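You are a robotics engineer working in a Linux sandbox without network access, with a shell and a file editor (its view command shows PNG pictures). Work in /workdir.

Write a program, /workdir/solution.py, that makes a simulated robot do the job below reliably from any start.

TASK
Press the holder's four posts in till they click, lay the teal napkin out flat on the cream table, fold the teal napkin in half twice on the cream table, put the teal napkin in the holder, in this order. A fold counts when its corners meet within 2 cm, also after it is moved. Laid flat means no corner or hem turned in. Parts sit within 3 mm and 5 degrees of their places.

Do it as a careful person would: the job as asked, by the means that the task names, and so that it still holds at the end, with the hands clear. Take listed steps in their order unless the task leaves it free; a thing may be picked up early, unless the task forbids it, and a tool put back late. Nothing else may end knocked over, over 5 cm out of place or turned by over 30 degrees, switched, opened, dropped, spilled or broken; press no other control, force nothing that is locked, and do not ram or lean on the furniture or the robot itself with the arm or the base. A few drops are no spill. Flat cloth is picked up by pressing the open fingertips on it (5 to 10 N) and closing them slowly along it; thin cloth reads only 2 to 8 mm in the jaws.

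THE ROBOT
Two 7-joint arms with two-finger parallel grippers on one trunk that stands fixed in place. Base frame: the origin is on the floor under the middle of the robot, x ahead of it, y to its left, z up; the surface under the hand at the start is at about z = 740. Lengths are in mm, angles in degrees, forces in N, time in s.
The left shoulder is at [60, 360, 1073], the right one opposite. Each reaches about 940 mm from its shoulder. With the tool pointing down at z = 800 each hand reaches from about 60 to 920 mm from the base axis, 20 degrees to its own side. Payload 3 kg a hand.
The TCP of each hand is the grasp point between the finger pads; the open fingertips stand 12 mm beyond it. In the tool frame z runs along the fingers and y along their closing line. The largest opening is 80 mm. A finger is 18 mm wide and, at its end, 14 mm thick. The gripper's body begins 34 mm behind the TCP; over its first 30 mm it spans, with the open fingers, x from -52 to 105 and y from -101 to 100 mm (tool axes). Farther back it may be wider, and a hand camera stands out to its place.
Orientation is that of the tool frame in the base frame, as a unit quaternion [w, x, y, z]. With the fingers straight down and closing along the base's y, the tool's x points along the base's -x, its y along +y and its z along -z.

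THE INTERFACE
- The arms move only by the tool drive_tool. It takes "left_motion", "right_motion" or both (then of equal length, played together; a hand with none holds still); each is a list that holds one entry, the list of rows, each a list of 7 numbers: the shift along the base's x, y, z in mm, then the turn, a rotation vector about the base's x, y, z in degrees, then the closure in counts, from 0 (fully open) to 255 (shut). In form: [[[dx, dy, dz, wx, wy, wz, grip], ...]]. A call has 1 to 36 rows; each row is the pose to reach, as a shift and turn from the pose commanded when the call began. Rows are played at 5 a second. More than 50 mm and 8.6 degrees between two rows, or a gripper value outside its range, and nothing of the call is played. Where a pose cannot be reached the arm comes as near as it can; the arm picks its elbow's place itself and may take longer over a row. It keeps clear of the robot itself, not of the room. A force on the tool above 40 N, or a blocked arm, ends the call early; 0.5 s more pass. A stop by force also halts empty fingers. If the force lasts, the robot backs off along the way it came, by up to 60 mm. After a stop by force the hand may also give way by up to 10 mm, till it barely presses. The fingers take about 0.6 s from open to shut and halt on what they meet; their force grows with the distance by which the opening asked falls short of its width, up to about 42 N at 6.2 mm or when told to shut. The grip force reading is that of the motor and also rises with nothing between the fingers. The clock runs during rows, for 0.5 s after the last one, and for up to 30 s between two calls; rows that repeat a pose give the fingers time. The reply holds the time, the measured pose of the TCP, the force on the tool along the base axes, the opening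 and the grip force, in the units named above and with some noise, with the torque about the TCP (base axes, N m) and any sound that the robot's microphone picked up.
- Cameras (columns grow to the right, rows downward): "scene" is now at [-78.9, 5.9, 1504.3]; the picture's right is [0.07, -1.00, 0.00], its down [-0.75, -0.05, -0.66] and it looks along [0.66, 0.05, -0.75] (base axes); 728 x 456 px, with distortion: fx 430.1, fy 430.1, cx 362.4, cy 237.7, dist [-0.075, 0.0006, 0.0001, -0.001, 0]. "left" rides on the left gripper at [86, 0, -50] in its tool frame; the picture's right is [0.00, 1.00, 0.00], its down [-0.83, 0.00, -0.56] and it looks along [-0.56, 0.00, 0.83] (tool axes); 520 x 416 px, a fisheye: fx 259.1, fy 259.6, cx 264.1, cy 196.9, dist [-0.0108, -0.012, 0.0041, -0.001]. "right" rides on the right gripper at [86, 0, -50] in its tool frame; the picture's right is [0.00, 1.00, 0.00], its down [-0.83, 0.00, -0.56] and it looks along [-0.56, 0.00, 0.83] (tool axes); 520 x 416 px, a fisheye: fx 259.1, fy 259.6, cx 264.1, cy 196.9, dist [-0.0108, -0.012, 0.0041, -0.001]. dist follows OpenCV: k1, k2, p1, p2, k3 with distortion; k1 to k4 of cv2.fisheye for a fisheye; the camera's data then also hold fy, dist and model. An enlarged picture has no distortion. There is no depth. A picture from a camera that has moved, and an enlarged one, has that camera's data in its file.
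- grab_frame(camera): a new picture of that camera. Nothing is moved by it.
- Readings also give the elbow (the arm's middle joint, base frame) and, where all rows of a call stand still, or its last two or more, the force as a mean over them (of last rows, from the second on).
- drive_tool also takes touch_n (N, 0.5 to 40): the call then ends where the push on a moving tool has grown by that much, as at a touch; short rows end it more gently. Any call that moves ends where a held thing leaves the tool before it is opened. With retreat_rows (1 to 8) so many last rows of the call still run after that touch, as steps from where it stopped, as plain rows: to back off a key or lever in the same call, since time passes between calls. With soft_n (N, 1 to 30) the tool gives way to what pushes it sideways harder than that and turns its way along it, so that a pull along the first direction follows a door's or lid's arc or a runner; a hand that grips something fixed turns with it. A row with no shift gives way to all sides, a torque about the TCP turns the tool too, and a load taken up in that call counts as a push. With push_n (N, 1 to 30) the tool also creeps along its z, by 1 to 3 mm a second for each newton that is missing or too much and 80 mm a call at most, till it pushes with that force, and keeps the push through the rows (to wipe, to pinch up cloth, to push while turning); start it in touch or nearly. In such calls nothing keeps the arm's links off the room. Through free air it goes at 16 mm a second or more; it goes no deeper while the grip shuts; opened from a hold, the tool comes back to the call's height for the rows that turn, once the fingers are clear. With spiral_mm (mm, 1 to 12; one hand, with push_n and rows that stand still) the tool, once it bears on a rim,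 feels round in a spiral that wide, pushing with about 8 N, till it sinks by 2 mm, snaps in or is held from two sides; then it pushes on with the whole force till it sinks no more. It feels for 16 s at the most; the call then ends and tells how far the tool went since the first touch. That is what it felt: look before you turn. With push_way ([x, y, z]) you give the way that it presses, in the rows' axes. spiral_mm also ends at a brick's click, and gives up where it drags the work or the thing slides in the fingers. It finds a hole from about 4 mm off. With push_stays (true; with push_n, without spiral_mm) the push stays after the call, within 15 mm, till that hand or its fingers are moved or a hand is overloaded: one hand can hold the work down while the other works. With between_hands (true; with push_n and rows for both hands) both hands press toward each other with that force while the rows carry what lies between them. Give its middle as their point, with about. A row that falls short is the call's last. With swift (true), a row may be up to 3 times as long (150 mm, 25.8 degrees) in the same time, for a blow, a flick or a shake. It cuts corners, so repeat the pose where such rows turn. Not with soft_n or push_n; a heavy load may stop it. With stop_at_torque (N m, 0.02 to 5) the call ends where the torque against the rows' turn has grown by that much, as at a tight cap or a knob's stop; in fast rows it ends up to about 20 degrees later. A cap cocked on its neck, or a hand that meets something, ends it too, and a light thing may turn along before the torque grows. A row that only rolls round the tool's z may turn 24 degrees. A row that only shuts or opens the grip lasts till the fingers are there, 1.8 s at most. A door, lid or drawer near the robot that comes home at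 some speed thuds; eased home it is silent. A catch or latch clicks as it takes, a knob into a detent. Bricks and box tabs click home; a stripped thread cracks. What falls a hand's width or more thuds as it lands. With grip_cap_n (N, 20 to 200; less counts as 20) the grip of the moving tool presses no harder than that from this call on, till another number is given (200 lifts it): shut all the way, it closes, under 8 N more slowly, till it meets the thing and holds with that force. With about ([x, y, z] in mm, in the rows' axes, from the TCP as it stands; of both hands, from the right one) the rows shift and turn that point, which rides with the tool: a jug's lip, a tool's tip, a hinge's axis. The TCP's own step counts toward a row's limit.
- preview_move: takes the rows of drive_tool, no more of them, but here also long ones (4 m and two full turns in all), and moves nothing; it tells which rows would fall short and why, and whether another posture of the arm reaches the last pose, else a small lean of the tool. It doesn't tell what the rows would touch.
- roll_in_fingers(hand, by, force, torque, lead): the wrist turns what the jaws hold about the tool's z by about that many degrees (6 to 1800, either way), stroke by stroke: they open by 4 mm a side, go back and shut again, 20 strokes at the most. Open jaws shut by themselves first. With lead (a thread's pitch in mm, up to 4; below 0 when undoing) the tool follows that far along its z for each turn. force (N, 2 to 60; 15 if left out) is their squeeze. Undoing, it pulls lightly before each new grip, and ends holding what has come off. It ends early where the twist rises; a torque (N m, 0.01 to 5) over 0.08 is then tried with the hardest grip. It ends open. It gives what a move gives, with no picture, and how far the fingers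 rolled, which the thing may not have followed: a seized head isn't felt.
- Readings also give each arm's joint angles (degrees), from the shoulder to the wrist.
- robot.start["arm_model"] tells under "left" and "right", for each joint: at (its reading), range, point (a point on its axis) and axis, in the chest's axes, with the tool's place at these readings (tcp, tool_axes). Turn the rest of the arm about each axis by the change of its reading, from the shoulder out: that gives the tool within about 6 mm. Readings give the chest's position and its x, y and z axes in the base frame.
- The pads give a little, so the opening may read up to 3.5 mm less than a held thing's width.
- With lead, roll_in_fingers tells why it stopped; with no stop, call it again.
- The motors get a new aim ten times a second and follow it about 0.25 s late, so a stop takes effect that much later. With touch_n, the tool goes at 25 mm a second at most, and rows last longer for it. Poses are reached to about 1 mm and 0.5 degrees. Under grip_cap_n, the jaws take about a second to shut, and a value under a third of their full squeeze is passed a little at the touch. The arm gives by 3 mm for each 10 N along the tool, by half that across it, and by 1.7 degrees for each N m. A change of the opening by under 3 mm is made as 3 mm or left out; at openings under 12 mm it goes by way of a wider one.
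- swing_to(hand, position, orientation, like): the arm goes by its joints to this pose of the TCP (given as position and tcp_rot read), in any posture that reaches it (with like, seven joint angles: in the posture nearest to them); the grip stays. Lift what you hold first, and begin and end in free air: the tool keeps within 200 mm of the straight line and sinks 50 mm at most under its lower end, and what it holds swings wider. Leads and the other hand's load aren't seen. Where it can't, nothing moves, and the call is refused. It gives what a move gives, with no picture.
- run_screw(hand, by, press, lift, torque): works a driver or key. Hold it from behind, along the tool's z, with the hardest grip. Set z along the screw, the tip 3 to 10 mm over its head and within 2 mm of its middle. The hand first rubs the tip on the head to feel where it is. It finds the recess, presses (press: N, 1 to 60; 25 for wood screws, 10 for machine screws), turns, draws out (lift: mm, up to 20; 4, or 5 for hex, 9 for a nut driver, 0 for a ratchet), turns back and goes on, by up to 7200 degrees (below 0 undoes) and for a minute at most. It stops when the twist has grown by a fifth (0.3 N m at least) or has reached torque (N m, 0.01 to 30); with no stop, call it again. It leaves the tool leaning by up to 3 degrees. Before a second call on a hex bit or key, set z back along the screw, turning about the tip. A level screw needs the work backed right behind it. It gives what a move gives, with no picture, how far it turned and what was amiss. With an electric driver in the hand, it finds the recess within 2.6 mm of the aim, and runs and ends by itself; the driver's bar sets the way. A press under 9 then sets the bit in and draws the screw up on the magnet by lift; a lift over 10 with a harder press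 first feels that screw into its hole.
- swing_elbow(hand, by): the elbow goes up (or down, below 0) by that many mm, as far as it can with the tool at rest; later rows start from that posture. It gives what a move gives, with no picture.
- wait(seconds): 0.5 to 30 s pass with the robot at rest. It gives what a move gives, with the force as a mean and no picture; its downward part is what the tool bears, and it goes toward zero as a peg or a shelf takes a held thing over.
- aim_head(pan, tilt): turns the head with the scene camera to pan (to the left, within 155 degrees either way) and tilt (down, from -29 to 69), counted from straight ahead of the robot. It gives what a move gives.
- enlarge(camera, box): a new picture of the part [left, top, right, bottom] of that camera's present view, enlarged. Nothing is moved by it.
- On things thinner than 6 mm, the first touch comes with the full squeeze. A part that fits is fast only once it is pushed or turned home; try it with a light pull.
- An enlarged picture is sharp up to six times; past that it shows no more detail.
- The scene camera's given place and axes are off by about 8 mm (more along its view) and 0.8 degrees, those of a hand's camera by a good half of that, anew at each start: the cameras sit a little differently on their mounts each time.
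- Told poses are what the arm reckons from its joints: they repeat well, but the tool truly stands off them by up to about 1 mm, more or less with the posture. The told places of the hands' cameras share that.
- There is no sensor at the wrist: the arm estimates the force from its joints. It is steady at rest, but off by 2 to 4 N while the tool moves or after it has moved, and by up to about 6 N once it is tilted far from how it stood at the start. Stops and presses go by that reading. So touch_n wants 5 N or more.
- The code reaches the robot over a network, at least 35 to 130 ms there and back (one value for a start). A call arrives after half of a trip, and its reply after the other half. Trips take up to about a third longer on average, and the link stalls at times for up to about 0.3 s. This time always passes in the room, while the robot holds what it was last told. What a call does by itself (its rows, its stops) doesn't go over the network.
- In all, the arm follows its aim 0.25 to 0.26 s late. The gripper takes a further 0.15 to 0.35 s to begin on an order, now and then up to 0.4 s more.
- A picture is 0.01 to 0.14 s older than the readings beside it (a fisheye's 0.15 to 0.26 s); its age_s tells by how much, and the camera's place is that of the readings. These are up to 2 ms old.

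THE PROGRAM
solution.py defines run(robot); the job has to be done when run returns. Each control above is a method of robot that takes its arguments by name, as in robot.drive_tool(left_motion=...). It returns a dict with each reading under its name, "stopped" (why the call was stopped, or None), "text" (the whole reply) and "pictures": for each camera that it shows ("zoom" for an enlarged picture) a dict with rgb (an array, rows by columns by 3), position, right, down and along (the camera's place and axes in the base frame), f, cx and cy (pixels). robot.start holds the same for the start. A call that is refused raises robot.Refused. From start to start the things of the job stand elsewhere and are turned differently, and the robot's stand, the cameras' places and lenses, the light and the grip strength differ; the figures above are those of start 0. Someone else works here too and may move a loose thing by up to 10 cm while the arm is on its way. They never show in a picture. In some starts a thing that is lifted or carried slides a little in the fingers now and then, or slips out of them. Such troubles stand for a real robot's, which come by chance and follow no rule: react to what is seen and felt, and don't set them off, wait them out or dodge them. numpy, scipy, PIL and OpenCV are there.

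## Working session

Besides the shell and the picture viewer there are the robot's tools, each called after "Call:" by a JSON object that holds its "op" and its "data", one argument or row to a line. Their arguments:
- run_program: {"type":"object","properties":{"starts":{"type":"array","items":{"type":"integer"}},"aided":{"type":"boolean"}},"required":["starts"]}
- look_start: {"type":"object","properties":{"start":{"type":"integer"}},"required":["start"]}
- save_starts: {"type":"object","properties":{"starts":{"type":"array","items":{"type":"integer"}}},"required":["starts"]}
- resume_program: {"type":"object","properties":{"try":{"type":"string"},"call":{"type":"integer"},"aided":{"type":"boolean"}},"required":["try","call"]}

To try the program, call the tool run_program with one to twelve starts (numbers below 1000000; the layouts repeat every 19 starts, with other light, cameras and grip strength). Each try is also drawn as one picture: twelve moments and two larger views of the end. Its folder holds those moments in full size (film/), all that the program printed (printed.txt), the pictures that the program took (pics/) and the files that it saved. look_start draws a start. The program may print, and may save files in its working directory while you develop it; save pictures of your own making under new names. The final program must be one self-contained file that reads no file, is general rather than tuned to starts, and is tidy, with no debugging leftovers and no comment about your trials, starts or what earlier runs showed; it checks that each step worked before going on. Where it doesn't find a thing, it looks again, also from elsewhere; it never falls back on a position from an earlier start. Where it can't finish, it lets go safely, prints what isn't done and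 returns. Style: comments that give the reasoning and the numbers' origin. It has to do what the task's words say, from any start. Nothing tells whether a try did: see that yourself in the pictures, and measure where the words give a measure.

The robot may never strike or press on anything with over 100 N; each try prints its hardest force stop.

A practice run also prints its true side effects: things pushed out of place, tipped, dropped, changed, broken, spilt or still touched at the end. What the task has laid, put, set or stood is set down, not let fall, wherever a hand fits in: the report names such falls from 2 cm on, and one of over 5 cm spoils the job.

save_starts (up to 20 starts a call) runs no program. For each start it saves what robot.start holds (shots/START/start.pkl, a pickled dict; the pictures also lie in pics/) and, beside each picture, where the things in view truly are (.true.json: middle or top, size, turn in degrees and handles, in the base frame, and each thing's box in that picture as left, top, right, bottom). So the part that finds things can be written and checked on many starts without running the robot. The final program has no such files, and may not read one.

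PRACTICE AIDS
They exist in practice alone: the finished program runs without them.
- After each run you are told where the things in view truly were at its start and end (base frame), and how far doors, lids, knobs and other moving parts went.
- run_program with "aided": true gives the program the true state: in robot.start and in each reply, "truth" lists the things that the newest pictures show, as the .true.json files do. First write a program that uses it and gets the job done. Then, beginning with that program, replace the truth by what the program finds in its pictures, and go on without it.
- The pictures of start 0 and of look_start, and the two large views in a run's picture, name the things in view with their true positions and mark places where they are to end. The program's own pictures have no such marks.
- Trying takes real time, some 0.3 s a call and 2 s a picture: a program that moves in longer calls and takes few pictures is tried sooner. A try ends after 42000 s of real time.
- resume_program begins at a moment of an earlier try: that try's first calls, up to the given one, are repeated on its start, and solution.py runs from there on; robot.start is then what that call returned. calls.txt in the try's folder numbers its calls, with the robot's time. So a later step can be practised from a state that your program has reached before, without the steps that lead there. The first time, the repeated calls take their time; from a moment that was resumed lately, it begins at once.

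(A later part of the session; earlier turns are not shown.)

```bash
cd /workdir; wc -l src/*.py; cat src/a_core.py
```

```text
   386 src/a_core.py
   296 src/b_vision.py
    63 src/base0.py
    20 src/build.py
   302 src/c_room.py
   464 src/d_posts.py
    34 src/dev.py
   177 src/e_shape.py
   327 src/f_cloth.py
   424 src/g_napkin.py
    19 src/h_main.py
    13 src/layouts.py
    28 src/sheet.py
    26 src/x1.py
    31 src/x2.py
     8 src/x3.py
    24 src/x4.py
   202 src/x5.py
     0 src/z0.py
    15 src/z1.py
    24 src/z10.py
    17 src/z11.py
     8 src/z12.py
     5 src/z13.py
     3 src/z14.py
    36 src/z15.py
    29 src/z16.py
    10 src/z17.py
     3 src/z18.py
     4 src/z19.py
    93 src/z2.py
    27 src/z20.py
    55 src/z21.py
   110 src/z22.py
    61 src/z23.py
    66 src/z24.py
    73 src/z25.py
    66 src/z26.py
    65 src/z27.py
    18 src/z28.py
    59 src/z29.py
    74 src/z3.py
    76 src/z30.py
    33 src/z31.py
    45 src/z32.py
    72 src/z33.py
    75 src/z34.py
    99 src/z35.py
   111 src/z36.py
    28 src/z37.py
    40 src/z38.py
   122 src/z39.py
    47 src/z4.py
     7 src/z40.py
    15 src/z41.py
    16 src/z42.py
    17 src/z43.py
    12 src/z44.py
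    21 src/z45.py
    63 src/z5.py
    53 src/z6.py
    45 src/z6h.py
    55 src/z7.py
     3 src/z8.py
    19 src/z9.py
   205 src/z99.py
    14 src/zcom.py
    51 src/zdev.py
  5109 total
import contextlib
import functools
import itertools
import math

import cv2
import numpy as np
from scipy import ndimage, optimize, stats
from scipy.spatial.transform import Rotation
import time, pickle, json  # DEV
np.set_printoptions(precision=1, suppress=True, linewidth=200)  # DEV
def log(*a): open("log.txt", "a").write(" ".join(str(x) for x in a) + "\n")  # DEV

# Lengths are in mm, angles in degrees, forces in N; places are in the base frame.

# ---- The robot, from its description ----
HANDS = ("left", "right")
OTHER = {"left": "right", "right": "left"}
SIDE = {"left": 1.0, "right": -1.0}
SHOULDER = {"left": np.array([60.0, 360.0, 1073.0]), "right": np.array([60.0, -360.0, 1073.0])}
DOWN = np.diag([-1.0, 1.0, -1.0])   # fingers down, hand camera toward the robot
UP = np.array([0.0, 0.0, 1.0])
FULL_OPEN = 80.0
TIP = 12.0                          # the fingertips stand this far beyond the TCP
FINGER = (18.0, 14.0)               # a fingertip's width and thickness
WRIST_BACK, WRIST_OFF = 207.0, 88.0  # the wrist's middle from the TCP (arm model)
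UPPER_ARM, FOREARM = 327.0, 393.0   # (arm model)
ELBOW_MAX_Y = 388.0                 # the elbow bulges by 95 mm, and the wall on the left may stand at 515
ARM_MAX, ARM_MIN = 690.0, 245.0     # shoulder to wrist: 719 stretched, 225 folded, less a margin
ROLL_RANGE = {"left": (-195.0, 105.0), "right": (-105.0, 195.0)}  # last joint, less 14 degrees
MAX_ROWS = 36

TABLE_Z = 740.0


class Trouble(Exception):
    """A step has failed in a way that trying again does not mend."""


# ---- Geometry ----

def unit(v):
    v = np.asarray(v, float)
    return v / max(np.linalg.norm(v), 1e-9)


def heading(deg):
    """The level unit vector at that angle from the base's x."""
    return np.array([math.cos(math.radians(deg)), math.sin(math.radians(deg))])


def angle_of(v):
    return math.degrees(math.atan2(v[1], v[0]))


def wrap(deg, period=360.0):
    return (deg + period / 2) % period - period / 2


def left_of(v):
    return np.array([-v[1], v[0]])


def at(xy, z):
    return np.array([xy[0], xy[1], z], float)


def dist(a, b):
    return float(np.linalg.norm(np.asarray(a, float) - np.asarray(b, float)))


def placed(points, pose):
    """Points of a thing's own plane in the base frame; its pose is (x, y, angle)."""
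    u = heading(pose[2])
    return np.asarray(pose[:2]) + np.asarray(points, float) @ np.array([u, left_of(u)])


def own_places(points, pose):
    """The other way round: places of the base frame in a thing's own plane."""
    return placed(np.asarray(points)[..., :2] - pose[:2], (0, 0, -pose[2]))


def rectangle(length, width):
    return np.array([[-1, -1], [1, -1], [1, 1], [-1, 1]]) * [length / 2, width / 2]


class Pose:
    """A tool pose: the TCP, a yaw about the vertical and a lean.

    At yaw 0 the hand camera looks along +x and the jaws close along y. The
    lean is a level vector: the fingers point that way by its length in degrees.
    Blending these numbers never winds the wrist the long way round.
    """

    def __init__(self, p, yaw=0.0, lean=(0.0, 0.0)):
        self.p, self.yaw, self.lean = np.array(p, float), float(yaw), np.array(lean, float)

    @property
    def rot(self):
        swing, turn = (cv2.Rodrigues(np.radians(v))[0] for v in ([self.lean[1], -self.lean[0], 0], [0, 0, self.yaw]))
        return swing @ turn @ DOWN

    def moved(self, shift):
        return Pose(self.p + shift, self.yaw, self.lean)

    @property
    def tilt(self):
        return float(self.lean @ heading(self.yaw))

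    def at_height(self, z):
        return Pose(at(self.p, z), self.yaw, self.lean)

    def blend(self, other, t):
        return Pose(self.p + t * (other.p - self.p), self.yaw + t * (other.yaw - self.yaw),
                    self.lean + t * (other.lean - self.lean))
    def __repr__(self): return f"<{self.p} yaw {self.yaw:.0f} lean {self.lean}>"  # DEV


def tilted(p, yaw, tilt):
    """A pose tilted about the jaws' closing line, so both fingertips stay level; above 0 the camera dips."""
    return Pose(p, yaw, tilt * heading(yaw))


def dip(tilt):
    """How far under the TCP a tilted finger's lowest edge lies."""
    return TIP * math.cos(math.radians(tilt)) + FINGER[0] / 2 * math.sin(math.radians(abs(tilt)))


def bearing(hand, p):
    """The direction from that hand's shoulder to a place."""
    return angle_of(np.asarray(p)[:2] - SHOULDER[hand][:2])


def wrist_of(hand, pose):
    z = pose.rot[:, 2]
    flange = pose.p - WRIST_BACK * z
    # The wrist's middle lies beside the tool's axis, toward the forearm, which comes from above.
    back = SHOULDER[hand] + 150.0 * UP - flange
    return flange + WRIST_OFF * unit(back - (back @ z) * z)


def elbow_of(hand, wrist):
    """The elbow stands in the arm's upright plane; a hand drawn in sends it back and outward."""
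    arm = wrist - SHOULDER[hand]
    length = np.linalg.norm(arm)
    rise = math.asin(arm[2] / length) + math.acos((UPPER_ARM ** 2 + length ** 2 - FOREARM ** 2) / (2 * UPPER_ARM * length))
    return SHOULDER[hand] + UPPER_ARM * at(math.cos(rise) * unit(arm[:2]), math.sin(rise))


def reaches(hand, pose, spare=0.0):
    """Whether the arm gets there with its last joint in range and its elbow off the wall on the left."""
    wrist, (low, high) = wrist_of(hand, pose), ROLL_RANGE[hand]
    if not (ARM_MIN + spare <= dist(wrist, SHOULDER[hand]) <= ARM_MAX - spare and low <= pose.yaw - bearing(hand, pose.p) <= high):
        return False
    # With the hand high and drawn in, the arm also swivels its elbow outward, by up to 50 mm.
    return hand == "right" or (elbow_of(hand, wrist)[1] < max(ELBOW_MAX_Y, wrist[1])
                               and dist(pose.p[:2], SHOULDER[hand][:2]) > np.interp(pose.p[2], (880, 900, 1000), (0, 300, 365)))


def wrist_bend(hand, pose):
    """The angle between forearm and fingers at a pose within reach."""
    wrist = wrist_of(hand, pose)
    return math.degrees(math.acos(unit(wrist - elbow_of(hand, wrist)) @ pose.rot[:, 2]))


# ---- Cameras ----

class View:
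    """A picture with its camera's place, corrected by a mount error (turn, shift in its axes)."""

    def __init__(self, picture, error=np.zeros(6)):
        self.picture, self.rgb = picture, picture["rgb"]
        told = np.array([picture["right"], picture["down"], picture["along"]], float).T
        told = Rotation.from_matrix(told).as_matrix()
        self.axes = told @ Rotation.from_rotvec(error[:3], degrees=True).as_matrix()
        self.eye = np.asarray(picture["position"], float) + told @ error[3:]
        self.focal = np.array([picture["f"], picture.get("fy", picture["f"])])
        self.middle = np.array([picture["cx"], picture["cy"]])
        self.size = np.array(self.rgb.shape[1::-1])

    def project(self, points):
        """The pixels of points (any shape ending in 3)."""
        c = (np.asarray(points, float) - self.eye) @ self.axes
        k, model = self.picture.get("dist"), self.picture.get("model")
        if model == "fisheye":
            r = np.maximum(np.hypot(c[..., 0], c[..., 1]), 1e-9)
            t = np.arctan2(r, c[..., 2])
            bent = t * (1 + k[0] * t ** 2 + k[1] * t ** 4 + k[2] * t ** 6 + k[3] * t ** 8)
            xy = c[..., :2] * (np.where(t < 1.5, bent, 9.0) / r)[..., None]
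        else:
            xy = c[..., :2] / np.maximum(c[..., 2:], 1.0)
            if model == "radial":
                x, y = np.clip(xy[..., 0], -1.5, 1.5), np.clip(xy[..., 1], -1.5, 1.5)
                r2 = x * x + y * y
                gain = 1 + k[0] * r2 + k[1] * r2 ** 2 + k[4] * r2 ** 3
                xy = np.stack([x * gain + 2 * k[2] * x * y + k[3] * (r2 + 2 * x * x),
                               y * gain + k[2] * (r2 + 2 * y * y) + 2 * k[3] * x * y], -1)
        return xy * self.focal + self.middle

    def rays(self, pixels):
        """Unit directions in the base frame through pixels (n by 2)."""
        xy = (np.asarray(pixels, float).reshape(-1, 1, 2) - self.middle) / self.focal
        k, model = self.picture.get("dist"), self.picture.get("model")
        if model == "fisheye":
            xy = cv2.fisheye.undistortPoints(xy, np.eye(3), np.asarray(k, float))
        elif model == "radial":
            xy = cv2.undistortPoints(xy, np.eye(3), np.asarray(k, float))
        d = np.c_[xy.reshape(-1, 2), np.ones(len(xy))] @ self.axes.T
        return d / np.linalg.norm(d, axis=1, keepdims=True)

    def on_level(self, pixels, z):
        """Where the rays through pixels meet the level plane at height z (n by 2)."""
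        d = self.rays(pixels)
        return (self.eye + d * ((z - self.eye[2]) / np.minimum(d[:, 2], -1e-3))[:, None])[:, :2]

    def sample(self, points, image=None):
        """The picture's values at points (rows by columns by 3); 0 outside the picture."""
        uv = self.project(points).astype(np.float32)
        return cv2.remap(self.rgb if image is None else image, uv[..., 0], uv[..., 1], cv2.INTER_LINEAR)


class Chart:
    """A level map seen from above, with x up and y to the left, `step` mm to a cell."""

    def __init__(self, centre, half, step):
        self.step = step
        self.origin = np.asarray(centre[:2], float) + half
        self.shape = tuple(np.round(np.ones(2) * 2 * half / step).astype(int) + 1)

    def places(self, cells):
        return self.origin - np.asarray(cells, float)[..., ::-1] * self.step

    def cells(self, places):
        """(column, row) of places."""
        return ((self.origin - np.asarray(places, float)[..., :2]) / self.step)[..., ::-1]

    def grid(self, z):
        rows, cols = np.indices(self.shape)
        return np.dstack([self.places(np.dstack([cols, rows])), np.full(self.shape, float(z))])

    def mask(self, polygon):
        out = np.zeros(self.shape, np.uint8)
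        cv2.fillPoly(out, [np.round(self.cells(polygon) * 16).astype(np.int32)], 1, shift=4)
        return out > 0


# ---- The robot's calls ----

class Rig:
    """Keeps the latest readings and turns poses into rows."""

    def __init__(self, robot):
        self.robot = robot
        self.now = dict(robot.start)
        self.opening = {h: self.width(h) if self.width(h) > 16 else 0.0 for h in HANDS}
        self.mount = {c: np.zeros(6) for c in ("scene",) + HANDS}
        self.clicks = 0

    def note(self, reply):
        self.now.update(reply)
        self.clicks += "snap" in str(reply.get("heard"))
        if reply.get("heard"): log("      heard", reply["heard"], self.now["time_s"])  # DEV
        if self.now["left_elbow"][1] > 410: log("      ELBOW", self.now["left_elbow"], self.pose("left"), self.now["left_joint angles"])  # DEV
        return reply

    def width(self, hand):
        return self.now[hand + "_width"]

    def force(self, hand):
        return np.array(self.now[hand + "_wrist_force"], float)

    def rot(self, hand):
        w, x, y, z = self.now[hand + "_tcp_rot"]
        return Rotation.from_quat([x, y, z, w]).as_matrix()

    def pose(self, hand):
        rot, p = self.rot(hand), self.now[hand + "_position"]
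        z = rot[:, 2]
        lean = unit(z[:2]) * math.degrees(math.acos(np.clip(-z[2], -1, 1)))
        yaw = angle_of((Pose(p, 0.0, lean).rot @ DOWN).T @ -rot[:, 0])
        middle = bearing(hand, p) + np.mean(ROLL_RANGE[hand])
        return Pose(p, middle + wrap(yaw - middle), lean)

    @staticmethod
    def rows(start, steps):
        """The rows for [(pose, opening), ...] from a start; their turns run on past half a turn."""
        rows, last = [], np.zeros(3)
        for pose, opening in steps:
            turn = Rotation.from_matrix(pose.rot @ start.rot.T).as_rotvec(degrees=True)
            last = min(turn, turn - 360 * unit(turn), key=lambda option: dist(option, last))
            rows.append([*map(float, pose.p - start.p), *map(float, last),
                         int(np.clip(round(255 * (1 - opening / FULL_OPEN)), 0, 255))])
        return rows

    def can_follow(self, way):
        """Whether the robot's own preview finds a list of {hand: pose} within reach and clear of itself."""
        motions = {hand + "_motion": [self.rows(self.pose(hand), [(poses[hand], 0) for poses in way])]
                   for hand in way[0]}
        try:
            text = self.robot.preview_move(**motions)["text"]
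        except self.robot.Refused:
            log("      preview refused")  # DEV
            return False
        if "fall short" in text: log("      preview", text.replace("\n", " | ")[:200])  # DEV
        return "fall short" not in text

    def play(self, steps, **options):
        """Plays {hand: [(pose, opening), ...]}; a stop ends it."""
        starts = {hand: self.pose(hand) for hand in steps}
        for first in range(0, len(next(iter(steps.values()))), MAX_ROWS):
            motions = {}
            for hand in steps:
                part = steps[hand][first:first + MAX_ROWS]
                motions[hand + "_motion"] = [self.rows(starts[hand], part)]
                starts[hand], self.opening[hand] = part[-1]
            reply = self.note(self.robot.drive_tool(**motions, **options))
            if reply["stopped"]:
                log("      stop:", reply["stopped"][:110], {h: self.pose(h) for h in steps})  # DEV
                break
        return reply

    def follow(self, ways, speed=200.0, opening=None, rest=0, **options):
        """Takes the hands through {hand: [poses]} together, starting and ending gently."""
        ways = {h: [self.pose(h)] + list(w) for h, w in ways.items()}
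        legs = len(next(iter(ways.values()))) - 1
        # Each leg's length in rows: five rows a second, at most 45 mm and 7.5 degrees a row.
        spans = [max(max(dist(w[i].p, w[i + 1].p) / min(speed / 5, 45.0),
                         math.hypot(w[i + 1].yaw - w[i].yaw, dist(w[i].lean, w[i + 1].lean)) / 7.0, 1e-3)
                     for w in ways.values()) for i in range(legs)]
        marks = np.r_[0.0, np.cumsum(spans)]
        count = math.ceil(marks[-1]) + (1 if marks[-1] > 1.5 else 0)
        steps = np.ones(count)
        steps[[0, -1]] = 0.5
        times = np.interp(np.cumsum(steps) / steps.sum() * marks[-1], marks, np.arange(legs + 1))
        rows = {}
        for hand, way in ways.items():
            gap = self.opening[hand] if opening is None else opening
            poses = [way[min(int(t), legs - 1)].blend(way[min(int(t), legs - 1) + 1], t - min(int(t), legs - 1))
                     for t in times]
            rows[hand] = [(pose, gap) for pose in poses + poses[-1:] * rest]
        return self.play(rows, **options)

    def go(self, goals, **options):
        return self.follow({h: [pose] for h, pose in goals.items()}, **options)

    def set_jaws(self, hands, opening, rows=1, rest=2, **options):
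        """Takes the jaws to that opening in so many rows, with the hands at rest."""
        return self.play({h: [(self.pose(h), w) for w in [*np.linspace(self.opening[h], opening, rows + 1)[1:]] + [opening] * rest]
                          for h in hands}, **options)

    def swing(self, hand, pose, joints):
        """Goes to a pose by the joints, to the posture nearest to those angles; by rows if that is refused."""
        x, y, z, w = map(float, Rotation.from_matrix(pose.rot).as_quat())
        try:
            self.note(self.robot.swing_to(hand=hand, position=pose.p.tolist(), orientation=[w, x, y, z],
                                          like=[float(angle) for angle in joints]))
        except self.robot.Refused:
            log("      swing refused")  # DEV
            self.go({hand: pose})

    def raise_elbow(self, hand):
        """Brings an elbow that has dodged outward back over its arm, if it can, with the tool at rest."""
        with contextlib.suppress(self.robot.Refused):
            self.note(self.robot.swing_elbow(hand=hand, by=80.0))

    def wait(self, seconds):
        return self.note(self.robot.wait(seconds=seconds))

    def look(self, camera):
        picture = self.note(self.robot.grab_frame(camera=camera))["pictures"][camera]
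        return View(picture, self.mount[camera])

    def enlarge(self, view, points):
        """The part of the head's present view that holds these points, enlarged."""
        pixels = view.project(points)
        box = np.r_[np.maximum(pixels.min(0), 0), np.minimum(pixels.max(0), view.size - 1)]
        reply = self.note(self.robot.enlarge(camera="scene", box=[int(v) for v in box]))
        return View(reply["pictures"]["zoom"], self.mount["scene"])
# DEV<


def devtruth(rig, name):
    t = rig.now.get("truth") or []
    t = t["things"] if isinstance(t, dict) else t
    return [(x.get("centre"), x.get("tilt"), x.get("yaw")) if "own_corners" not in x else (np.array(x["own_corners"]).astype(int).tolist(), x["lies_open"], x["top_z"]) for x in t if x["name"] == name]
# DEV>
```

```bash
cd /workdir; cat src/e_shape.py
```

```text
# ---- Making out the napkin ----

NAPKIN = 372.0      # its side; pale lines part it into four by four cells
CELL = 84.0         # the teal of a cell
LINE = 9.0          # the pale line on two sides of each cell; so two hems have a pale border and two have none


class Tip:
    """A point of the outline: its place, the way out from it, its opening angle, and how far round it lies."""

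    def __init__(self, place, out, opening, along):
        self.place, self.out, self.opening, self.along = place, out, opening, along
        self.true = False   # whether it is one of the napkin's own corners
        self.blunt = False  # whether a close look has shown it to be turned in
    def __repr__(self): return f"{'C' if self.true else 't'}{self.place.astype(int)}"  # DEV


def teal_in(view, cream, grid):
    """Which points of a grid the view shows as teal: over about half of the napkin's own tint."""
    tint = view.sample(grid, tints(view, cream))[..., 0] * seen(view, grid)
    return tint < (min(-0.15, 0.45 * np.median(tint[tint < -0.15])) if np.any(tint < -0.15) else -0.15)


class Outline:
    """The napkin as one view shows it, taken to lie at one height."""

    def __init__(self, view, cream, table, level=TABLE_Z + 2):
        chart = self.chart = Chart(table, np.array([360.0, 510.0]), 1.5)
        self.view, self.cream, self.level = view, cream, level
        self.teal = teal_in(view, cream, chart.grid(level)) & chart.mask(placed(rectangle(*TABLE_SIZE), table))
        # Closing by 14 mm bridges the pale lines.
        size = 2 * round(7 / chart.step) + 1
        whole = cv2.morphologyEx(self.teal.astype(np.uint8), cv2.MORPH_CLOSE,
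                                 cv2.getStructuringElement(cv2.MORPH_ELLIPSE, (size, size)))
        contours = cv2.findContours(whole, cv2.RETR_EXTERNAL, cv2.CHAIN_APPROX_NONE)[0]
        contour = max(contours, key=cv2.contourArea, default=np.zeros((1, 1, 2), np.int32))
        self.area = cv2.contourArea(contour) * chart.step ** 2
        self.found = self.area > CELL ** 2
        if self.found:
            points = ndimage.gaussian_filter1d(chart.places(contour[:, 0]), 1.0, axis=0, mode="wrap")
            way = np.r_[0, np.cumsum(np.linalg.norm(np.roll(points, -1, 0) - points, axis=1))]
            marks = np.arange(0, way[-1], 2.0)
            self.points = np.transpose([np.interp(marks, way[:-1], column, period=way[-1]) for column in points.T])
            self.mask, self.girth = chart.mask(self.points), way[-1]
            self.middle = chart.places(np.argwhere(self.mask).mean(0)[::-1])
            self.tips = self.find_tips()
            self.mark_corners()
            middle, sides, angle = cv2.minAreaRect(self.points.astype(np.float32))
            self.box = np.array([*middle, wrap(angle + 90 * (sides[0] < sides[1]), 180)])    # along its length
            self.length, self.width = max(sides), min(sides)
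            self.fill = self.area / np.prod(sides)

    def find_tips(self):
        """The outline's points, judged over 40 mm to each side."""
        back, ahead = np.roll(self.points, 20, 0) - self.points, np.roll(self.points, -20, 0) - self.points
        back, ahead = (v / np.linalg.norm(v, axis=1, keepdims=True) for v in (back, ahead))
        turn = np.degrees(np.arctan2(ahead[:, 0] * back[:, 1] - ahead[:, 1] * back[:, 0], np.sum(ahead * back, 1)))
        opening = (turn * np.sign(cv2.contourArea(self.points.astype(np.float32), True))) % 360
        sharp = (opening == ndimage.minimum_filter1d(opening, 25, mode="wrap")) & (opening < 150)
        return [Tip(self.points[i], unit(-back[i] - ahead[i]), opening[i], 2.0 * i) for i in np.flatnonzero(sharp)]

    def mark_corners(self):
        """A true corner is the tip of a whole cell; a fold cuts its cells short."""
        labels, count = ndimage.label(ndimage.binary_erosion(self.teal & self.mask))
        # The sixteenth largest patch as a share of a cell; the erosion takes 0.07 off it.
        self.least_cell = np.sort(np.r_[np.zeros(16), np.bincount(labels.ravel())[1:]])[-16] * (self.chart.step / CELL) ** 2
        for label in range(1, count + 1):
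            cell = self.chart.places(np.argwhere(labels == label)[:, ::-1]).astype(np.float32)
            if not 0.55 < len(cell) * (self.chart.step / CELL) ** 2 < 1.25:
                continue
            box = cv2.minAreaRect(cell)
            fill = len(cell) * self.chart.step ** 2 / np.prod(box[1])
            if fill < 0.72 or min(box[1]) < 0.7 * CELL or max(box[1]) > 1.2 * CELL:
                continue
            for tip in self.tips:
                for vertex in cv2.boxPoints(box):
                    out = unit(vertex - box[0])
                    if dist(vertex, tip.place) < 17 and tip.opening < 120 and out @ tip.out > 0.9:
                        tip.true, tip.out = True, out

    def corners(self):
        """The tips that lie outermost along the four diagonals of its box, each with that diagonal."""
        ways = [heading(self.box[2] + turn) for turn in (45, 135, 225, 315)]
        return [(max(self.tips, key=lambda tip: tip.place @ out), out) for out in ways]

    def depth(self, place):
        """How far inside the outline a place lies."""
        return cv2.pointPolygonTest(self.points.astype(np.float32), (float(place[0]), float(place[1])), True)

    def side(self, angle):
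        """The way out from the box's side that faces nearest to that angle, and how far out that side lies."""
        turn = 90 * round((angle - self.box[2]) / 90)
        return heading(self.box[2] + turn), (self.width if turn % 180 else self.length) / 2

    def bordered_way(self, along):
        """Of a direction and its opposite, the one whose hem has the pale border: darker and bluer than the table."""
        image = tints(self.view, self.cream, 0.5)
        own = (self.points - self.box[:2]) @ np.array([along, left_of(along)]).T

        def paleness(sign):
            hem = self.points[(sign * own[:, 0] > np.max(sign * own[:, 0]) - 25)
                              & (np.abs(own[:, 1]) < np.abs(own[:, 1]).max() - 30)]
            lines = hem[:, None] + sign * np.array([3, 5, 7, 15, 18, 21])[:, None] * along
            t = self.view.sample(np.dstack([lines, np.full(lines.shape[:2], self.level)]), image)
            return np.median(np.sum((t[:, :3] - t[:, 3:])[..., [0, 2]], axis=(1, 2)))

        log("  border", round(paleness(1) / 3, 2), round(paleness(-1) / 3, 2))  # DEV
        return min((1, -1), key=paleness) * along

    def shift_to(self, view, cream, place):
        """How far a closer view puts the cloth round that place from here, and how well the two then agree."""
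        patch, wide = Chart(place, 90.0, 1.5), Chart(place, 111.0, 1.5)
        grid = patch.grid(self.level)
        close = (teal_in(view, cream, grid) - 0.5) * seen(view, grid)
        cells = self.chart.cells(wide.grid(0)).astype(np.float32)
        own = cv2.remap(self.teal.astype(np.float32), cells[..., 0], cells[..., 1], cv2.INTER_LINEAR) - 0.5
        _, best, _, cell = cv2.minMaxLoc(cv2.matchTemplate(own, close.astype(np.float32), cv2.TM_CCORR))
        return patch.origin - wide.places(cell), best / max(np.sum(close ** 2), 1.0)


def cloth_in(view, cream, grid):
    """Which points of a grid, in steps of 0.5 mm, show the napkin with its pale border."""
    teal = teal_in(view, cream, grid)
    tint, gap = view.sample(grid, tints(view, cream))[..., 0], ndimage.distance_transform_edt(~teal) * 0.5
    table = ((gap > 14) & (gap < 26) & seen(view, grid)).astype(np.float32)
    # The border is bluer than the table beside it by 0.06 and more; in a shadow both are redder.
    beside = cv2.GaussianBlur(tint * table, (0, 0), 24) / np.maximum(cv2.GaussianBlur(table, (0, 0), 24), 1e-3)
    return ndimage.binary_opening(teal | (tint < beside - 0.04) & (gap < 12) & seen(view, grid), iterations=3)


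def level_grid(origin, ahead, across, rows, columns):
    """Points on a lying cloth, in steps of 0.5 mm over those two ranges."""
    grid = origin + np.arange(*rows, 0.5)[:, None, None] * ahead + np.arange(*columns, 0.5)[:, None] * across
    return np.dstack([grid, np.full(grid.shape[:2], TABLE_Z + 2)])


def find_tip(view, cream, place, out):
    """The cloth's outermost point near a place, and its width 6 mm behind that; or None.

    An open corner is 14 to 27 mm wide there, one that is turned in 30 and more.
    """
    grid = level_grid(place, out, left_of(out), (-70, 70), (-70, 70))
    cloth = cloth_in(view, cream, grid)
    end = max(np.flatnonzero(cloth.sum(1) > 2), default=0)
    if not 12 <= end < len(cloth) - 1:
        return None
    return grid[end - 6][cloth[end - 6]].mean(0)[:2] + 3 * out, cloth[end - 12].sum() * 0.5


def find_corner(view, cream, guess, ahead, across, reach, length=110.0):
    """Where a hem meets a side within `reach` of a guess, and the way that hem runs; or None.

    The cloth lies `ahead` of the hem and `across` from the side. So much of the hem's length is used.
    """
    grid = level_grid(guess, ahead, across, (-reach - 25, reach + 70), (-reach - 25, reach + length))
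    cloth, visible = cloth_in(view, cream, grid), seen(view, grid)

    def edge(cloth, visible, lines):
        """(line, first point with cloth) for those lines on which bare table is seen before it."""
        lines = lines[lines < len(cloth)]
        first = cloth[lines].argmax(1)
        return np.c_[lines, first][(first > 20) & visible[lines, first - 20]]

    hem = edge(cloth.T, visible.T, int(2 * (2 * reach + 25)) + np.arange(0, 120, 4))
    if len(hem) < 8:
        return None
    side = edge(cloth, visible, int(np.median(hem[:, 1])) + np.arange(24, 100, 4))
    if len(side) < 8:
        return None
    column = np.median(side[:, 1])
    hem = edge(cloth.T, visible.T, int(column) + np.arange(20, int(2 * length), 4))
    if len(hem) < 20:
        return None
    slope = stats.theilslopes(hem[:, 1], hem[:, 0])[0]
    row = np.median(hem[:, 1] - slope * (hem[:, 0] - column))
    column += slope * (np.median(side[:, 0]) - row)
    return grid[0, 0, :2] + (row * ahead + column * across) / 2, unit(across + slope * ahead)
```

```bash
cd /workdir; cat src/f_cloth.py
```

```text
# ---- Handling cloth ----

PINCH_JAWS = 44.0           # narrower jaws raise no ridge in a cloth this stiff
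PINCH_PUSH = 7.0            # the task gives 5 to 10 N
HEM_INSET, HEM_FOOT = 4.0, 11.0     # a hem is held so far in from it, with so much beyond the outer finger
EDGE_INSET = {"left": 27.0, "right": 17.0}     # from an edge's ends; the corners are at the left one
EDGE_JAWS = {2: 52.0, 4: 66.0}      # by the number of layers; a shorter span would not buckle
LAYER = 0.67                # the cloth's thickness
HOLDING = 0.9               # one layer reads about 1.8 in the jaws, empty ones up to 0.7
TOUCH_Z = TABLE_Z + TIP     # the TCP with the fingertips on the table
OVER_POSTS = 835.0          # the TCP with the fingertips 10 mm over a post
# A brush, as (way out from a corner's tip, fingertips over the table): low to draw out a ruck,
# then higher to turn a standing flap of 16 mm over by its tip, and down on that flap.
BRUSH = ((-52, 4.5), (-26, 4.5), (-12, 9), (6, 9), (6, 1.5))


class Pinch:
    """Where open jaws come down on the cloth, and the angle across which they close, give or take `slack`.

    The hand shifts by `sweep` as they close; at half the jaws' width one finger stands still and the other rakes.
    If that one is on the bare table, `step` is the thickness of the cloth under the first.
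    """

    def __init__(self, place, angle, jaws=PINCH_JAWS, sweep=(0.0, 0.0), slack=0, step=0.0, tilts=(0, 6, -6, 12, -15, 22, -28)):
        self.place, self.angle, self.jaws, self.slack = np.array(place), angle, jaws, slack
        self.sweep, self.step, self.tilts = np.array(sweep), step, tilts

    def roll(self, opening):
        """The lean that keeps both fingertips down at that opening."""
        return math.degrees(self.step / (max(opening, 12.0) + FINGER[1])) * unit(self.sweep)


def hem_pinch(corner, inward, along):
    """Rakes a single corner along its hem, so that no more than a short foot is left beyond the fingers."""
    return Pinch(corner + HEM_INSET * inward + (PINCH_JAWS / 2 + HEM_FOOT) * along, angle_of(inward),
                 sweep=PINCH_JAWS / 2 * along)


def edge_pinch(corner, inward, along, layers):
    """Pushes the edge of several layers up against a finger that pins them; a pinch on top would take only one."""
    jaws, inset = EDGE_JAWS[layers], EDGE_INSET["left" if along[1] < 0 else "right"]
    return Pinch(corner + (jaws / 2 - 6) * inward + inset * along, angle_of(along), jaws, jaws / 2 * inward,
                 step=LAYER * layers, tilts=range(-5, 21, 5))


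class Hold:
    """The hands that hold the cloth, moving as one body; its angle is square to the line between them."""

    def __init__(self, poses, angle=0.0):
        places = [poses[hand].p[:2] for hand in HANDS if hand in poses]
        self.middle, self.gap = np.mean(places, 0), dist(places[0], places[-1])
        self.angle = wrap(angle_of(places[0] - places[-1]) - 90) if len(poses) == 2 else angle
        self.yaws = {hand: pose.yaw - self.angle for hand, pose in poses.items()}
        # Hands that stand close keep their lean along that line, which holds their wrists apart.
        self.splays = {hand: pose.lean @ heading(self.angle + 90) if 0 < self.gap < 220 else 0.0 for hand, pose in poses.items()}

    def poses(self, middle, z, angle):
        """The hands' poses there, leaning along that angle as little as their reach allows; or None."""
        ahead = heading(angle)
        places = {hand: middle + SIDE[hand] * self.gap / 2 * left_of(ahead) for hand in self.yaws}
        # Where a wrist runs out of turn, it twists the cloth a little.
        yaws = {hand: np.clip(np.clip(yaw + angle, *(bearing(hand, places[hand]) + 0.99 * np.array(ROLL_RANGE[hand]))),
                              yaw + angle - 20, yaw + angle + 20) for hand, yaw in self.yaws.items()}
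        for lean in (0, 8, -8, 16, -16, 24, -24, 32, 40, 48, 56):
            poses = {hand: Pose(at(places[hand], z), yaws[hand], lean * ahead + self.splays[hand] * left_of(ahead))
                     for hand in places}
            if all(reaches(hand, pose) for hand, pose in poses.items()):
                return poses
        return None

    def lift_way(self, middle, z, angle):
        """Up by 200 mm at the most, and on in an even turn to that place."""
        low = min(z, TOUCH_Z + 200)
        return [self.poses(self.middle + t * (middle - self.middle), low + t * (z - low),
                           self.angle + t * (angle - self.angle)) for t in np.linspace(0, 1, 5)]


def shifted(poses, shifts):
    """The hands' poses, each shifted level. Hands that stand close keep their gap, or the arms would dodge each other."""
    hold = Hold(poses)
    if 0 < hold.gap < 175:
        line = left_of(heading(hold.angle))
        mean = np.mean([shift @ line for shift in shifts.values()])
        shifts = {hand: shift + (mean - shift @ line) * line for hand, shift in shifts.items()}
    return {hand: pose.moved(at(shifts[hand], 0)) for hand, pose in poses.items()}


class Hands:
    """Pinches, carries and lets go of the napkin."""

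    def __init__(self, room):
        self.room, self.rig = room, room.rig
        self.pinches = {}
        self.raked = {}     # to which side of its heading each hand has raked: 1, -1, or 0 for a plain pinch

    # -- planning --

    @staticmethod
    def apart(poses):
        """Whether the hands' bodies keep 8 mm between them, and the wrists as much as the robot wants."""
        if len(poses) == 2 and dist(*(pose.p - 150 * pose.rot[:, 2] for pose in poses)) < 180:
            return False
        body = np.vstack([np.reshape(np.meshgrid(*map(np.linspace, low, high, (4, 9, 3))), (3, -1)).T
                          for low, high in HAND_BOXES])
        return all(np.linalg.norm(own - np.clip(own, low, high), axis=1).min() > 8
                   for own in ((one.p + body @ one.rot.T - other.p) @ other.rot for one, other in itertools.permutations(poses, 2))
                   for low, high in HAND_BOXES)

    def stances(self, hand, pinch):
        """(cost, pose) of the best ways in which a hand can make that pinch."""
        out = []
        for turn in range(-pinch.slack, pinch.slack + 1, 30):
            for half in range(-2, 3):
                yaw = wrap(pinch.angle, 180) + turn + 180 * half
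                poses = (tilted(at(pinch.place, self.room.level_at(pinch.place) + dip(tilt)), yaw, tilt)
                         for tilt in pinch.tilts)
                # With the wrist nearly straight the arm misjudges its push, by as much as 60 N.
                poses = (pose for pose in poses if self.room.clear(hand, pose, pinch.jaws)
                         and wrist_bend(hand, pose) > (24 if pinch.slack else 18))
                out += [(0.3 * abs(turn) + abs(pose.tilt) ** 1.1 + 0.1 * abs(yaw - bearing(hand, pinch.place))
                         + 20 * (wrist_bend(hand, pose) < 24), pose)
                        for pose in itertools.islice(poses, 1 if pinch.slack else None)]
        return sorted(out, key=lambda option: option[0])[:7 if pinch.slack else None]

    def approach(self, poses):
        """The way to over those poses; the wrists do their turning while the hands are still far apart."""
        def between(hand, along, turned):
            start, end = self.rig.pose(hand), poses[hand].at_height(TRAVEL_Z + 30)
            turn = start.blend(end, turned)
            return Pose(start.blend(end, along).p, turn.yaw, turn.lean)

        return [{hand: between(hand, *shares) for hand in poses} for shares in ((0.3, 0.5), (0.6, 1), (1, 1))]

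    def plan(self, pinches, route):
        """The best poses for {hand: pinch} from which `route` finds the hold a clear way; or None."""
        options = itertools.product(*(self.stances(hand, pinch) for hand, pinch in pinches.items()))
        previews = 0
        for option in sorted(options, key=lambda option: sum(cost for cost, _ in option)):
            poses = {hand: pose for hand, (_, pose) in zip(pinches, option)}
            way = self.apart(list(poses.values())) and route(Hold(poses))
            if way and all(way) and all(self.room.clear(hand, pose, 0.0) for stop in way for hand, pose in stop.items()):
                if self.rig.can_follow(self.approach(poses) + [poses] + way):
                    return poses
                previews += 1
                if previews == 3:
                    break
        return None

    # -- moving --

    def holds(self, hand):
        return self.rig.width(hand) > HOLDING

    def poses(self, hands=None):
        return {hand: self.rig.pose(hand) for hand in hands or self.pinches}

    def shift(self, by, hands=None, **options):
        return self.rig.go({hand: pose.moved(by) for hand, pose in self.poses(hands).items()}, **options)

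    def hover(self, pinches, poses):
        """Takes the open hands to over their poses; False if they didn't get there."""
        self.pinches = pinches
        jaws = max(pinch.jaws for pinch in pinches.values())
        way = self.approach(poses)
        self.rig.follow({h: [stop[h] for stop in way] + [pose.at_height(TRAVEL_Z)] for h, pose in poses.items()},
                        speed=225, opening=jaws, rest=1)
        for hand in poses:
            self.room.mind_elbow(hand)
        return all(dist(self.rig.pose(h).p, pose.at_height(TRAVEL_Z).p) < 8 for h, pose in poses.items())

    def descend(self, poses, jaws=None):
        """Comes down to those poses; from a post's height on by touch, since things may have been moved."""
        self.rig.go({h: pose.at_height(max(min(self.rig.pose(h).p[2], OVER_POSTS), pose.p[2] + 20)) for h, pose in poses.items()},
                    speed=150, opening=jaws)
        self.rig.go(poses, speed=40, touch_n=12)

    def press(self, force, hands):
        """Lets the hands creep down till they push with that force."""
        for _ in range(5):
            self.rig.play({h: [(self.rig.pose(h), self.rig.opening[h])] * 5 for h in hands}, push_n=force, push_way=STRAIGHT_DOWN)
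            if min(self.rig.force(hand)[2] for hand in hands) > 0.7 * force:
                break

    def work_jaws(self, opening, shifts, push=0.0):
        """Takes the jaws evenly to an opening while each hand of {hand: shift} shifts level, with that push if any.

        A fingertip that moves on the bare table may judder, which reads as a push and ends the call; then it goes on.
        """
        starts, done = {hand: self.rig.opening[hand] for hand in shifts}, dict.fromkeys(shifts, 0.0)

        def row(hand, pose, t):
            gaps = [starts[hand] + share * (opening - starts[hand]) for share in (done[hand], t)]
            roll = self.pinches[hand].roll(min(gaps)) - self.pinches[hand].roll(gaps[0])
            return Pose(pose.p + at((t - done[hand]) * shifts[hand], 0), pose.yaw, pose.lean + roll), gaps[1]

        for _ in range(5):
            rows = max(2, round(10 * (1 - min(done.values()))))
            steps = {h: [row(h, pose, t) for t in [*np.linspace(done[h], 1, rows + 1)[1:], 1, 1]]
                     for h, pose in self.poses(shifts).items()}
            if not self.rig.play(steps, **(dict(push_n=push, push_way=STRAIGHT_DOWN) if push else {}))["stopped"]:
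                break
            for hand in shifts:
                done[hand] = np.clip((self.rig.width(hand) - starts[hand]) / (opening - starts[hand]), 0, 1)
                self.rig.opening[hand] = self.rig.width(hand) if self.rig.width(hand) > 12 else opening
            if push:
                self.press(push, shifts)

    def pinch(self, poses, jaws=None):
        """From above, presses the fingers on the cloth, closes them and lifts a little; True if all hold."""
        pinches = {hand: self.pinches[hand] for hand in poses}
        self.raked.update({h: round(unit(pinches[h].sweep) @ heading(pose.yaw + 90)) for h, pose in poses.items()})
        self.descend({h: Pose(pose.p + 10 * UP, pose.yaw, pose.lean + pinches[h].roll(pinches[h].jaws))
                      for h, pose in poses.items()}, jaws)
        l0 = [self.rig.pose(h).lean for h in poses]  # DEV
        self.press(PINCH_PUSH, poses)
        off = [np.r_[self.rig.pose(h).p[2] - poses[h].p[2], self.rig.pose(h).lean - l] for h, l in zip(poses, l0)]; f = [self.rig.force(h)[2] for h in poses]  # DEV
        self.work_jaws(0.0, {h: pinch.sweep for h, pinch in pinches.items()}, PINCH_PUSH)
        self.rig.go({h: Pose(self.rig.pose(h).p + 20 * UP, pose.yaw, pose.lean) for h, pose in poses.items()}, speed=60)
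        log("  pinch", *poses.values(), "off", *off, "F", np.array(f), "w", [self.rig.width(h) for h in poses], "t", self.rig.now["time_s"])  # DEV
        return all(map(self.holds, poses))

    def carry(self, way, speed, rest=1):
        """Takes the hands through a list of {hand: pose}; True if they get to its end and still hold.

        A call ends early where a hand loses its hold or an elbow has to dodge, so it goes on from there.
        """
        way = list(filter(None, way))
        for _ in range(4):
            way = [self.poses()] + way
            reply = self.rig.follow({h: [poses[h] for poses in way[1:]] for h in self.pinches}, speed, rest=rest)
            now = self.poses()
            if all(dist(now[h].p, way[-1][h].p) < 8 for h in now):
                return all(map(self.holds, now))
            log("  short", now, [l for l in reply["text"].splitlines() if "out of reach" in l])  # DEV
            if "blocked" in str(reply["stopped"]):
                self.rig.raise_elbow("left")
            elif max(np.linalg.norm(self.rig.force(hand)) for hand in now) > 25:
                break
            detours = [sum(dist(a[h].p, now[h].p) + dist(now[h].p, b[h].p) - dist(a[h].p, b[h].p) for h in now)
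                       for a, b in zip(way, way[1:])]
            way = way[int(np.argmin(detours)) + 1:]
        return False

    def draw_taut(self, most, ease):
        """Parts the hands slowly till the cloth pulls, and eases off, or till they are `most` apart."""
        hold = Hold(self.poses())

        def part(by, **options):
            way = at(left_of(heading(hold.angle)) * by / 2, 0)
            return self.rig.go({h: pose.moved(SIDE[h] * way) for h, pose in self.poses().items()}, **options)

        if len(self.pinches) == 2 and hold.gap < most and part(most - hold.gap, speed=14, touch_n=6)["stopped"]:
            f = [self.rig.force(h)[1] for h in HANDS]  # DEV
            part(-ease, speed=40)
            log("  taut", round(hold.gap), round(Hold(self.poses()).gap), np.array(f), np.array([self.rig.force(h)[1] for h in HANDS]))  # DEV

    def set_down(self):
        """Where a carry has ended early, takes the cloth down to the middle of the lane."""
        if any(self.holds(h) and pose.p[2] > self.room.level_at(pose.p) + TIP + 40 for h, pose in self.poses().items()):
            hold = Hold(self.poses())
            log("  set down", self.poses())  # DEV
            high = max(TRAVEL_Z, *(pose.p[2] for pose in self.poses().values()))
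            spot = np.array([self.room.table[0] - 20, self.room.lane])
            self.carry([hold.poses(hold.middle, high, hold.angle), hold.poses(spot - [60, 0], high, hold.angle / 2),
                        hold.poses(spot, OVER_POSTS, 0)], 120)
            if all(pose.p[2] < OVER_POSTS + 10 for pose in self.poses().values()):
                self.descend({h: pose.at_height(TOUCH_Z + 14) for h, pose in self.poses().items()})

    def rise(self):
        self.shift(40 * UP, speed=70)
        self.rig.go({h: pose.at_height(max(pose.p[2], TRAVEL_Z + 55)) for h, pose in self.poses().items()})

    def let_go(self, way=-1):
        """Opens the jaws and rises. After a rake the finger that stood still does so again; with `way` 1, the other."""
        self.set_down()
        jaws = min(FULL_OPEN, 14 + max(pinch.jaws for pinch in self.pinches.values()))
        self.work_jaws(jaws, {h: way * self.raked[h] * jaws / 2 * heading(pose.yaw + 90) for h, pose in self.poses().items()})
        self.rise()

    def iron_out(self):
        """From 30 mm up, lays a held hem down and draws its corners out under the outer fingers.

        The hands come down inward, so the feet beyond the fingers trail and cannot tuck under.
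        """
        line = left_of(heading(Hold(self.poses()).angle))
        self.rig.go({h: Pose(at(pose.p[:2] - SIDE[h] * 12 * line, TOUCH_Z + 6), pose.yaw, pose.lean)
                     for h, pose in self.poses().items()}, speed=40)
        self.press(4.0, HANDS)
        probe(self, "down")  # DEV
        jaws = PINCH_JAWS + HEM_FOOT + 3
        self.work_jaws(jaws, {h: SIDE[h] * (12 + jaws / 2) * line for h in HANDS}, 4.0)
        self.rise()

    def heap_aside(self, outline, avoid):
        """Lifts the napkin by a pinch near its middle, but off the places to avoid, and heaps it on open table."""
        spot = self.room.open_spot(130.0)

        def route(hold):
            return [hold.poses(place, TOUCH_Z + z, 0) for place, z in
                    ((hold.middle, 150), (hold.middle, 350), (spot - [50, 0], 350), (spot, 150), (spot + [40, 0], 25))]

        places = [place for place in Chart(outline.middle, 120.0, 20.0).grid(0)[..., :2].reshape(-1, 2)
                  if outline.depth(place) > 20 and all(dist(place, other) > 45 for other in avoid)]
        for place, hand in itertools.product(sorted(places, key=lambda place: dist(place, outline.middle)), HANDS):
            pinches = {hand: Pinch(place, 0, 56.0, slack=90)}
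            poses = self.plan(pinches, route)
            if poses:
                if self.hover(pinches, poses) and self.pinch(poses):
                    self.carry(route(Hold(self.poses())), 120)
                return self.let_go()

    def stroke(self, place, out):
        """(hand, poses) of a brush outward over a corner, begun with the camera over that corner; or None."""
        strokes = []
        for hand, tilt, turn in itertools.product(HANDS, (0, 12, -15, -28), range(-180, 181, 30)):
            way = [tilted(at(place + step * out, TABLE_Z + dip(tilt) + gap), bearing(hand, place) + turn, tilt)
                   for step, gap in BRUSH]
            if all(self.room.clear(hand, pose, 0.0) for pose in (way[0], way[-1])) and reaches(hand, way[0].at_height(TRAVEL_Z + 55)):
                cost = abs(tilt) + 15 * heading(way[0].yaw) @ out + 0.05 * abs(turn) - 10 * SIDE[hand] * out[1]
                strokes.append((cost, hand, way))
        return min(strokes, key=lambda stroke: stroke[0])[1:] if strokes else None

    def brush(self, hand, way):
        """Makes that stroke with shut fingers, and rests on the corner, since a crease gives slowly."""
        self.descend({hand: way[0]}, 0.0)
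        self.rig.follow({hand: way[1:]}, speed=25, rest=8, touch_n=12)
        self.shift(25 * UP, [hand], speed=80)
```

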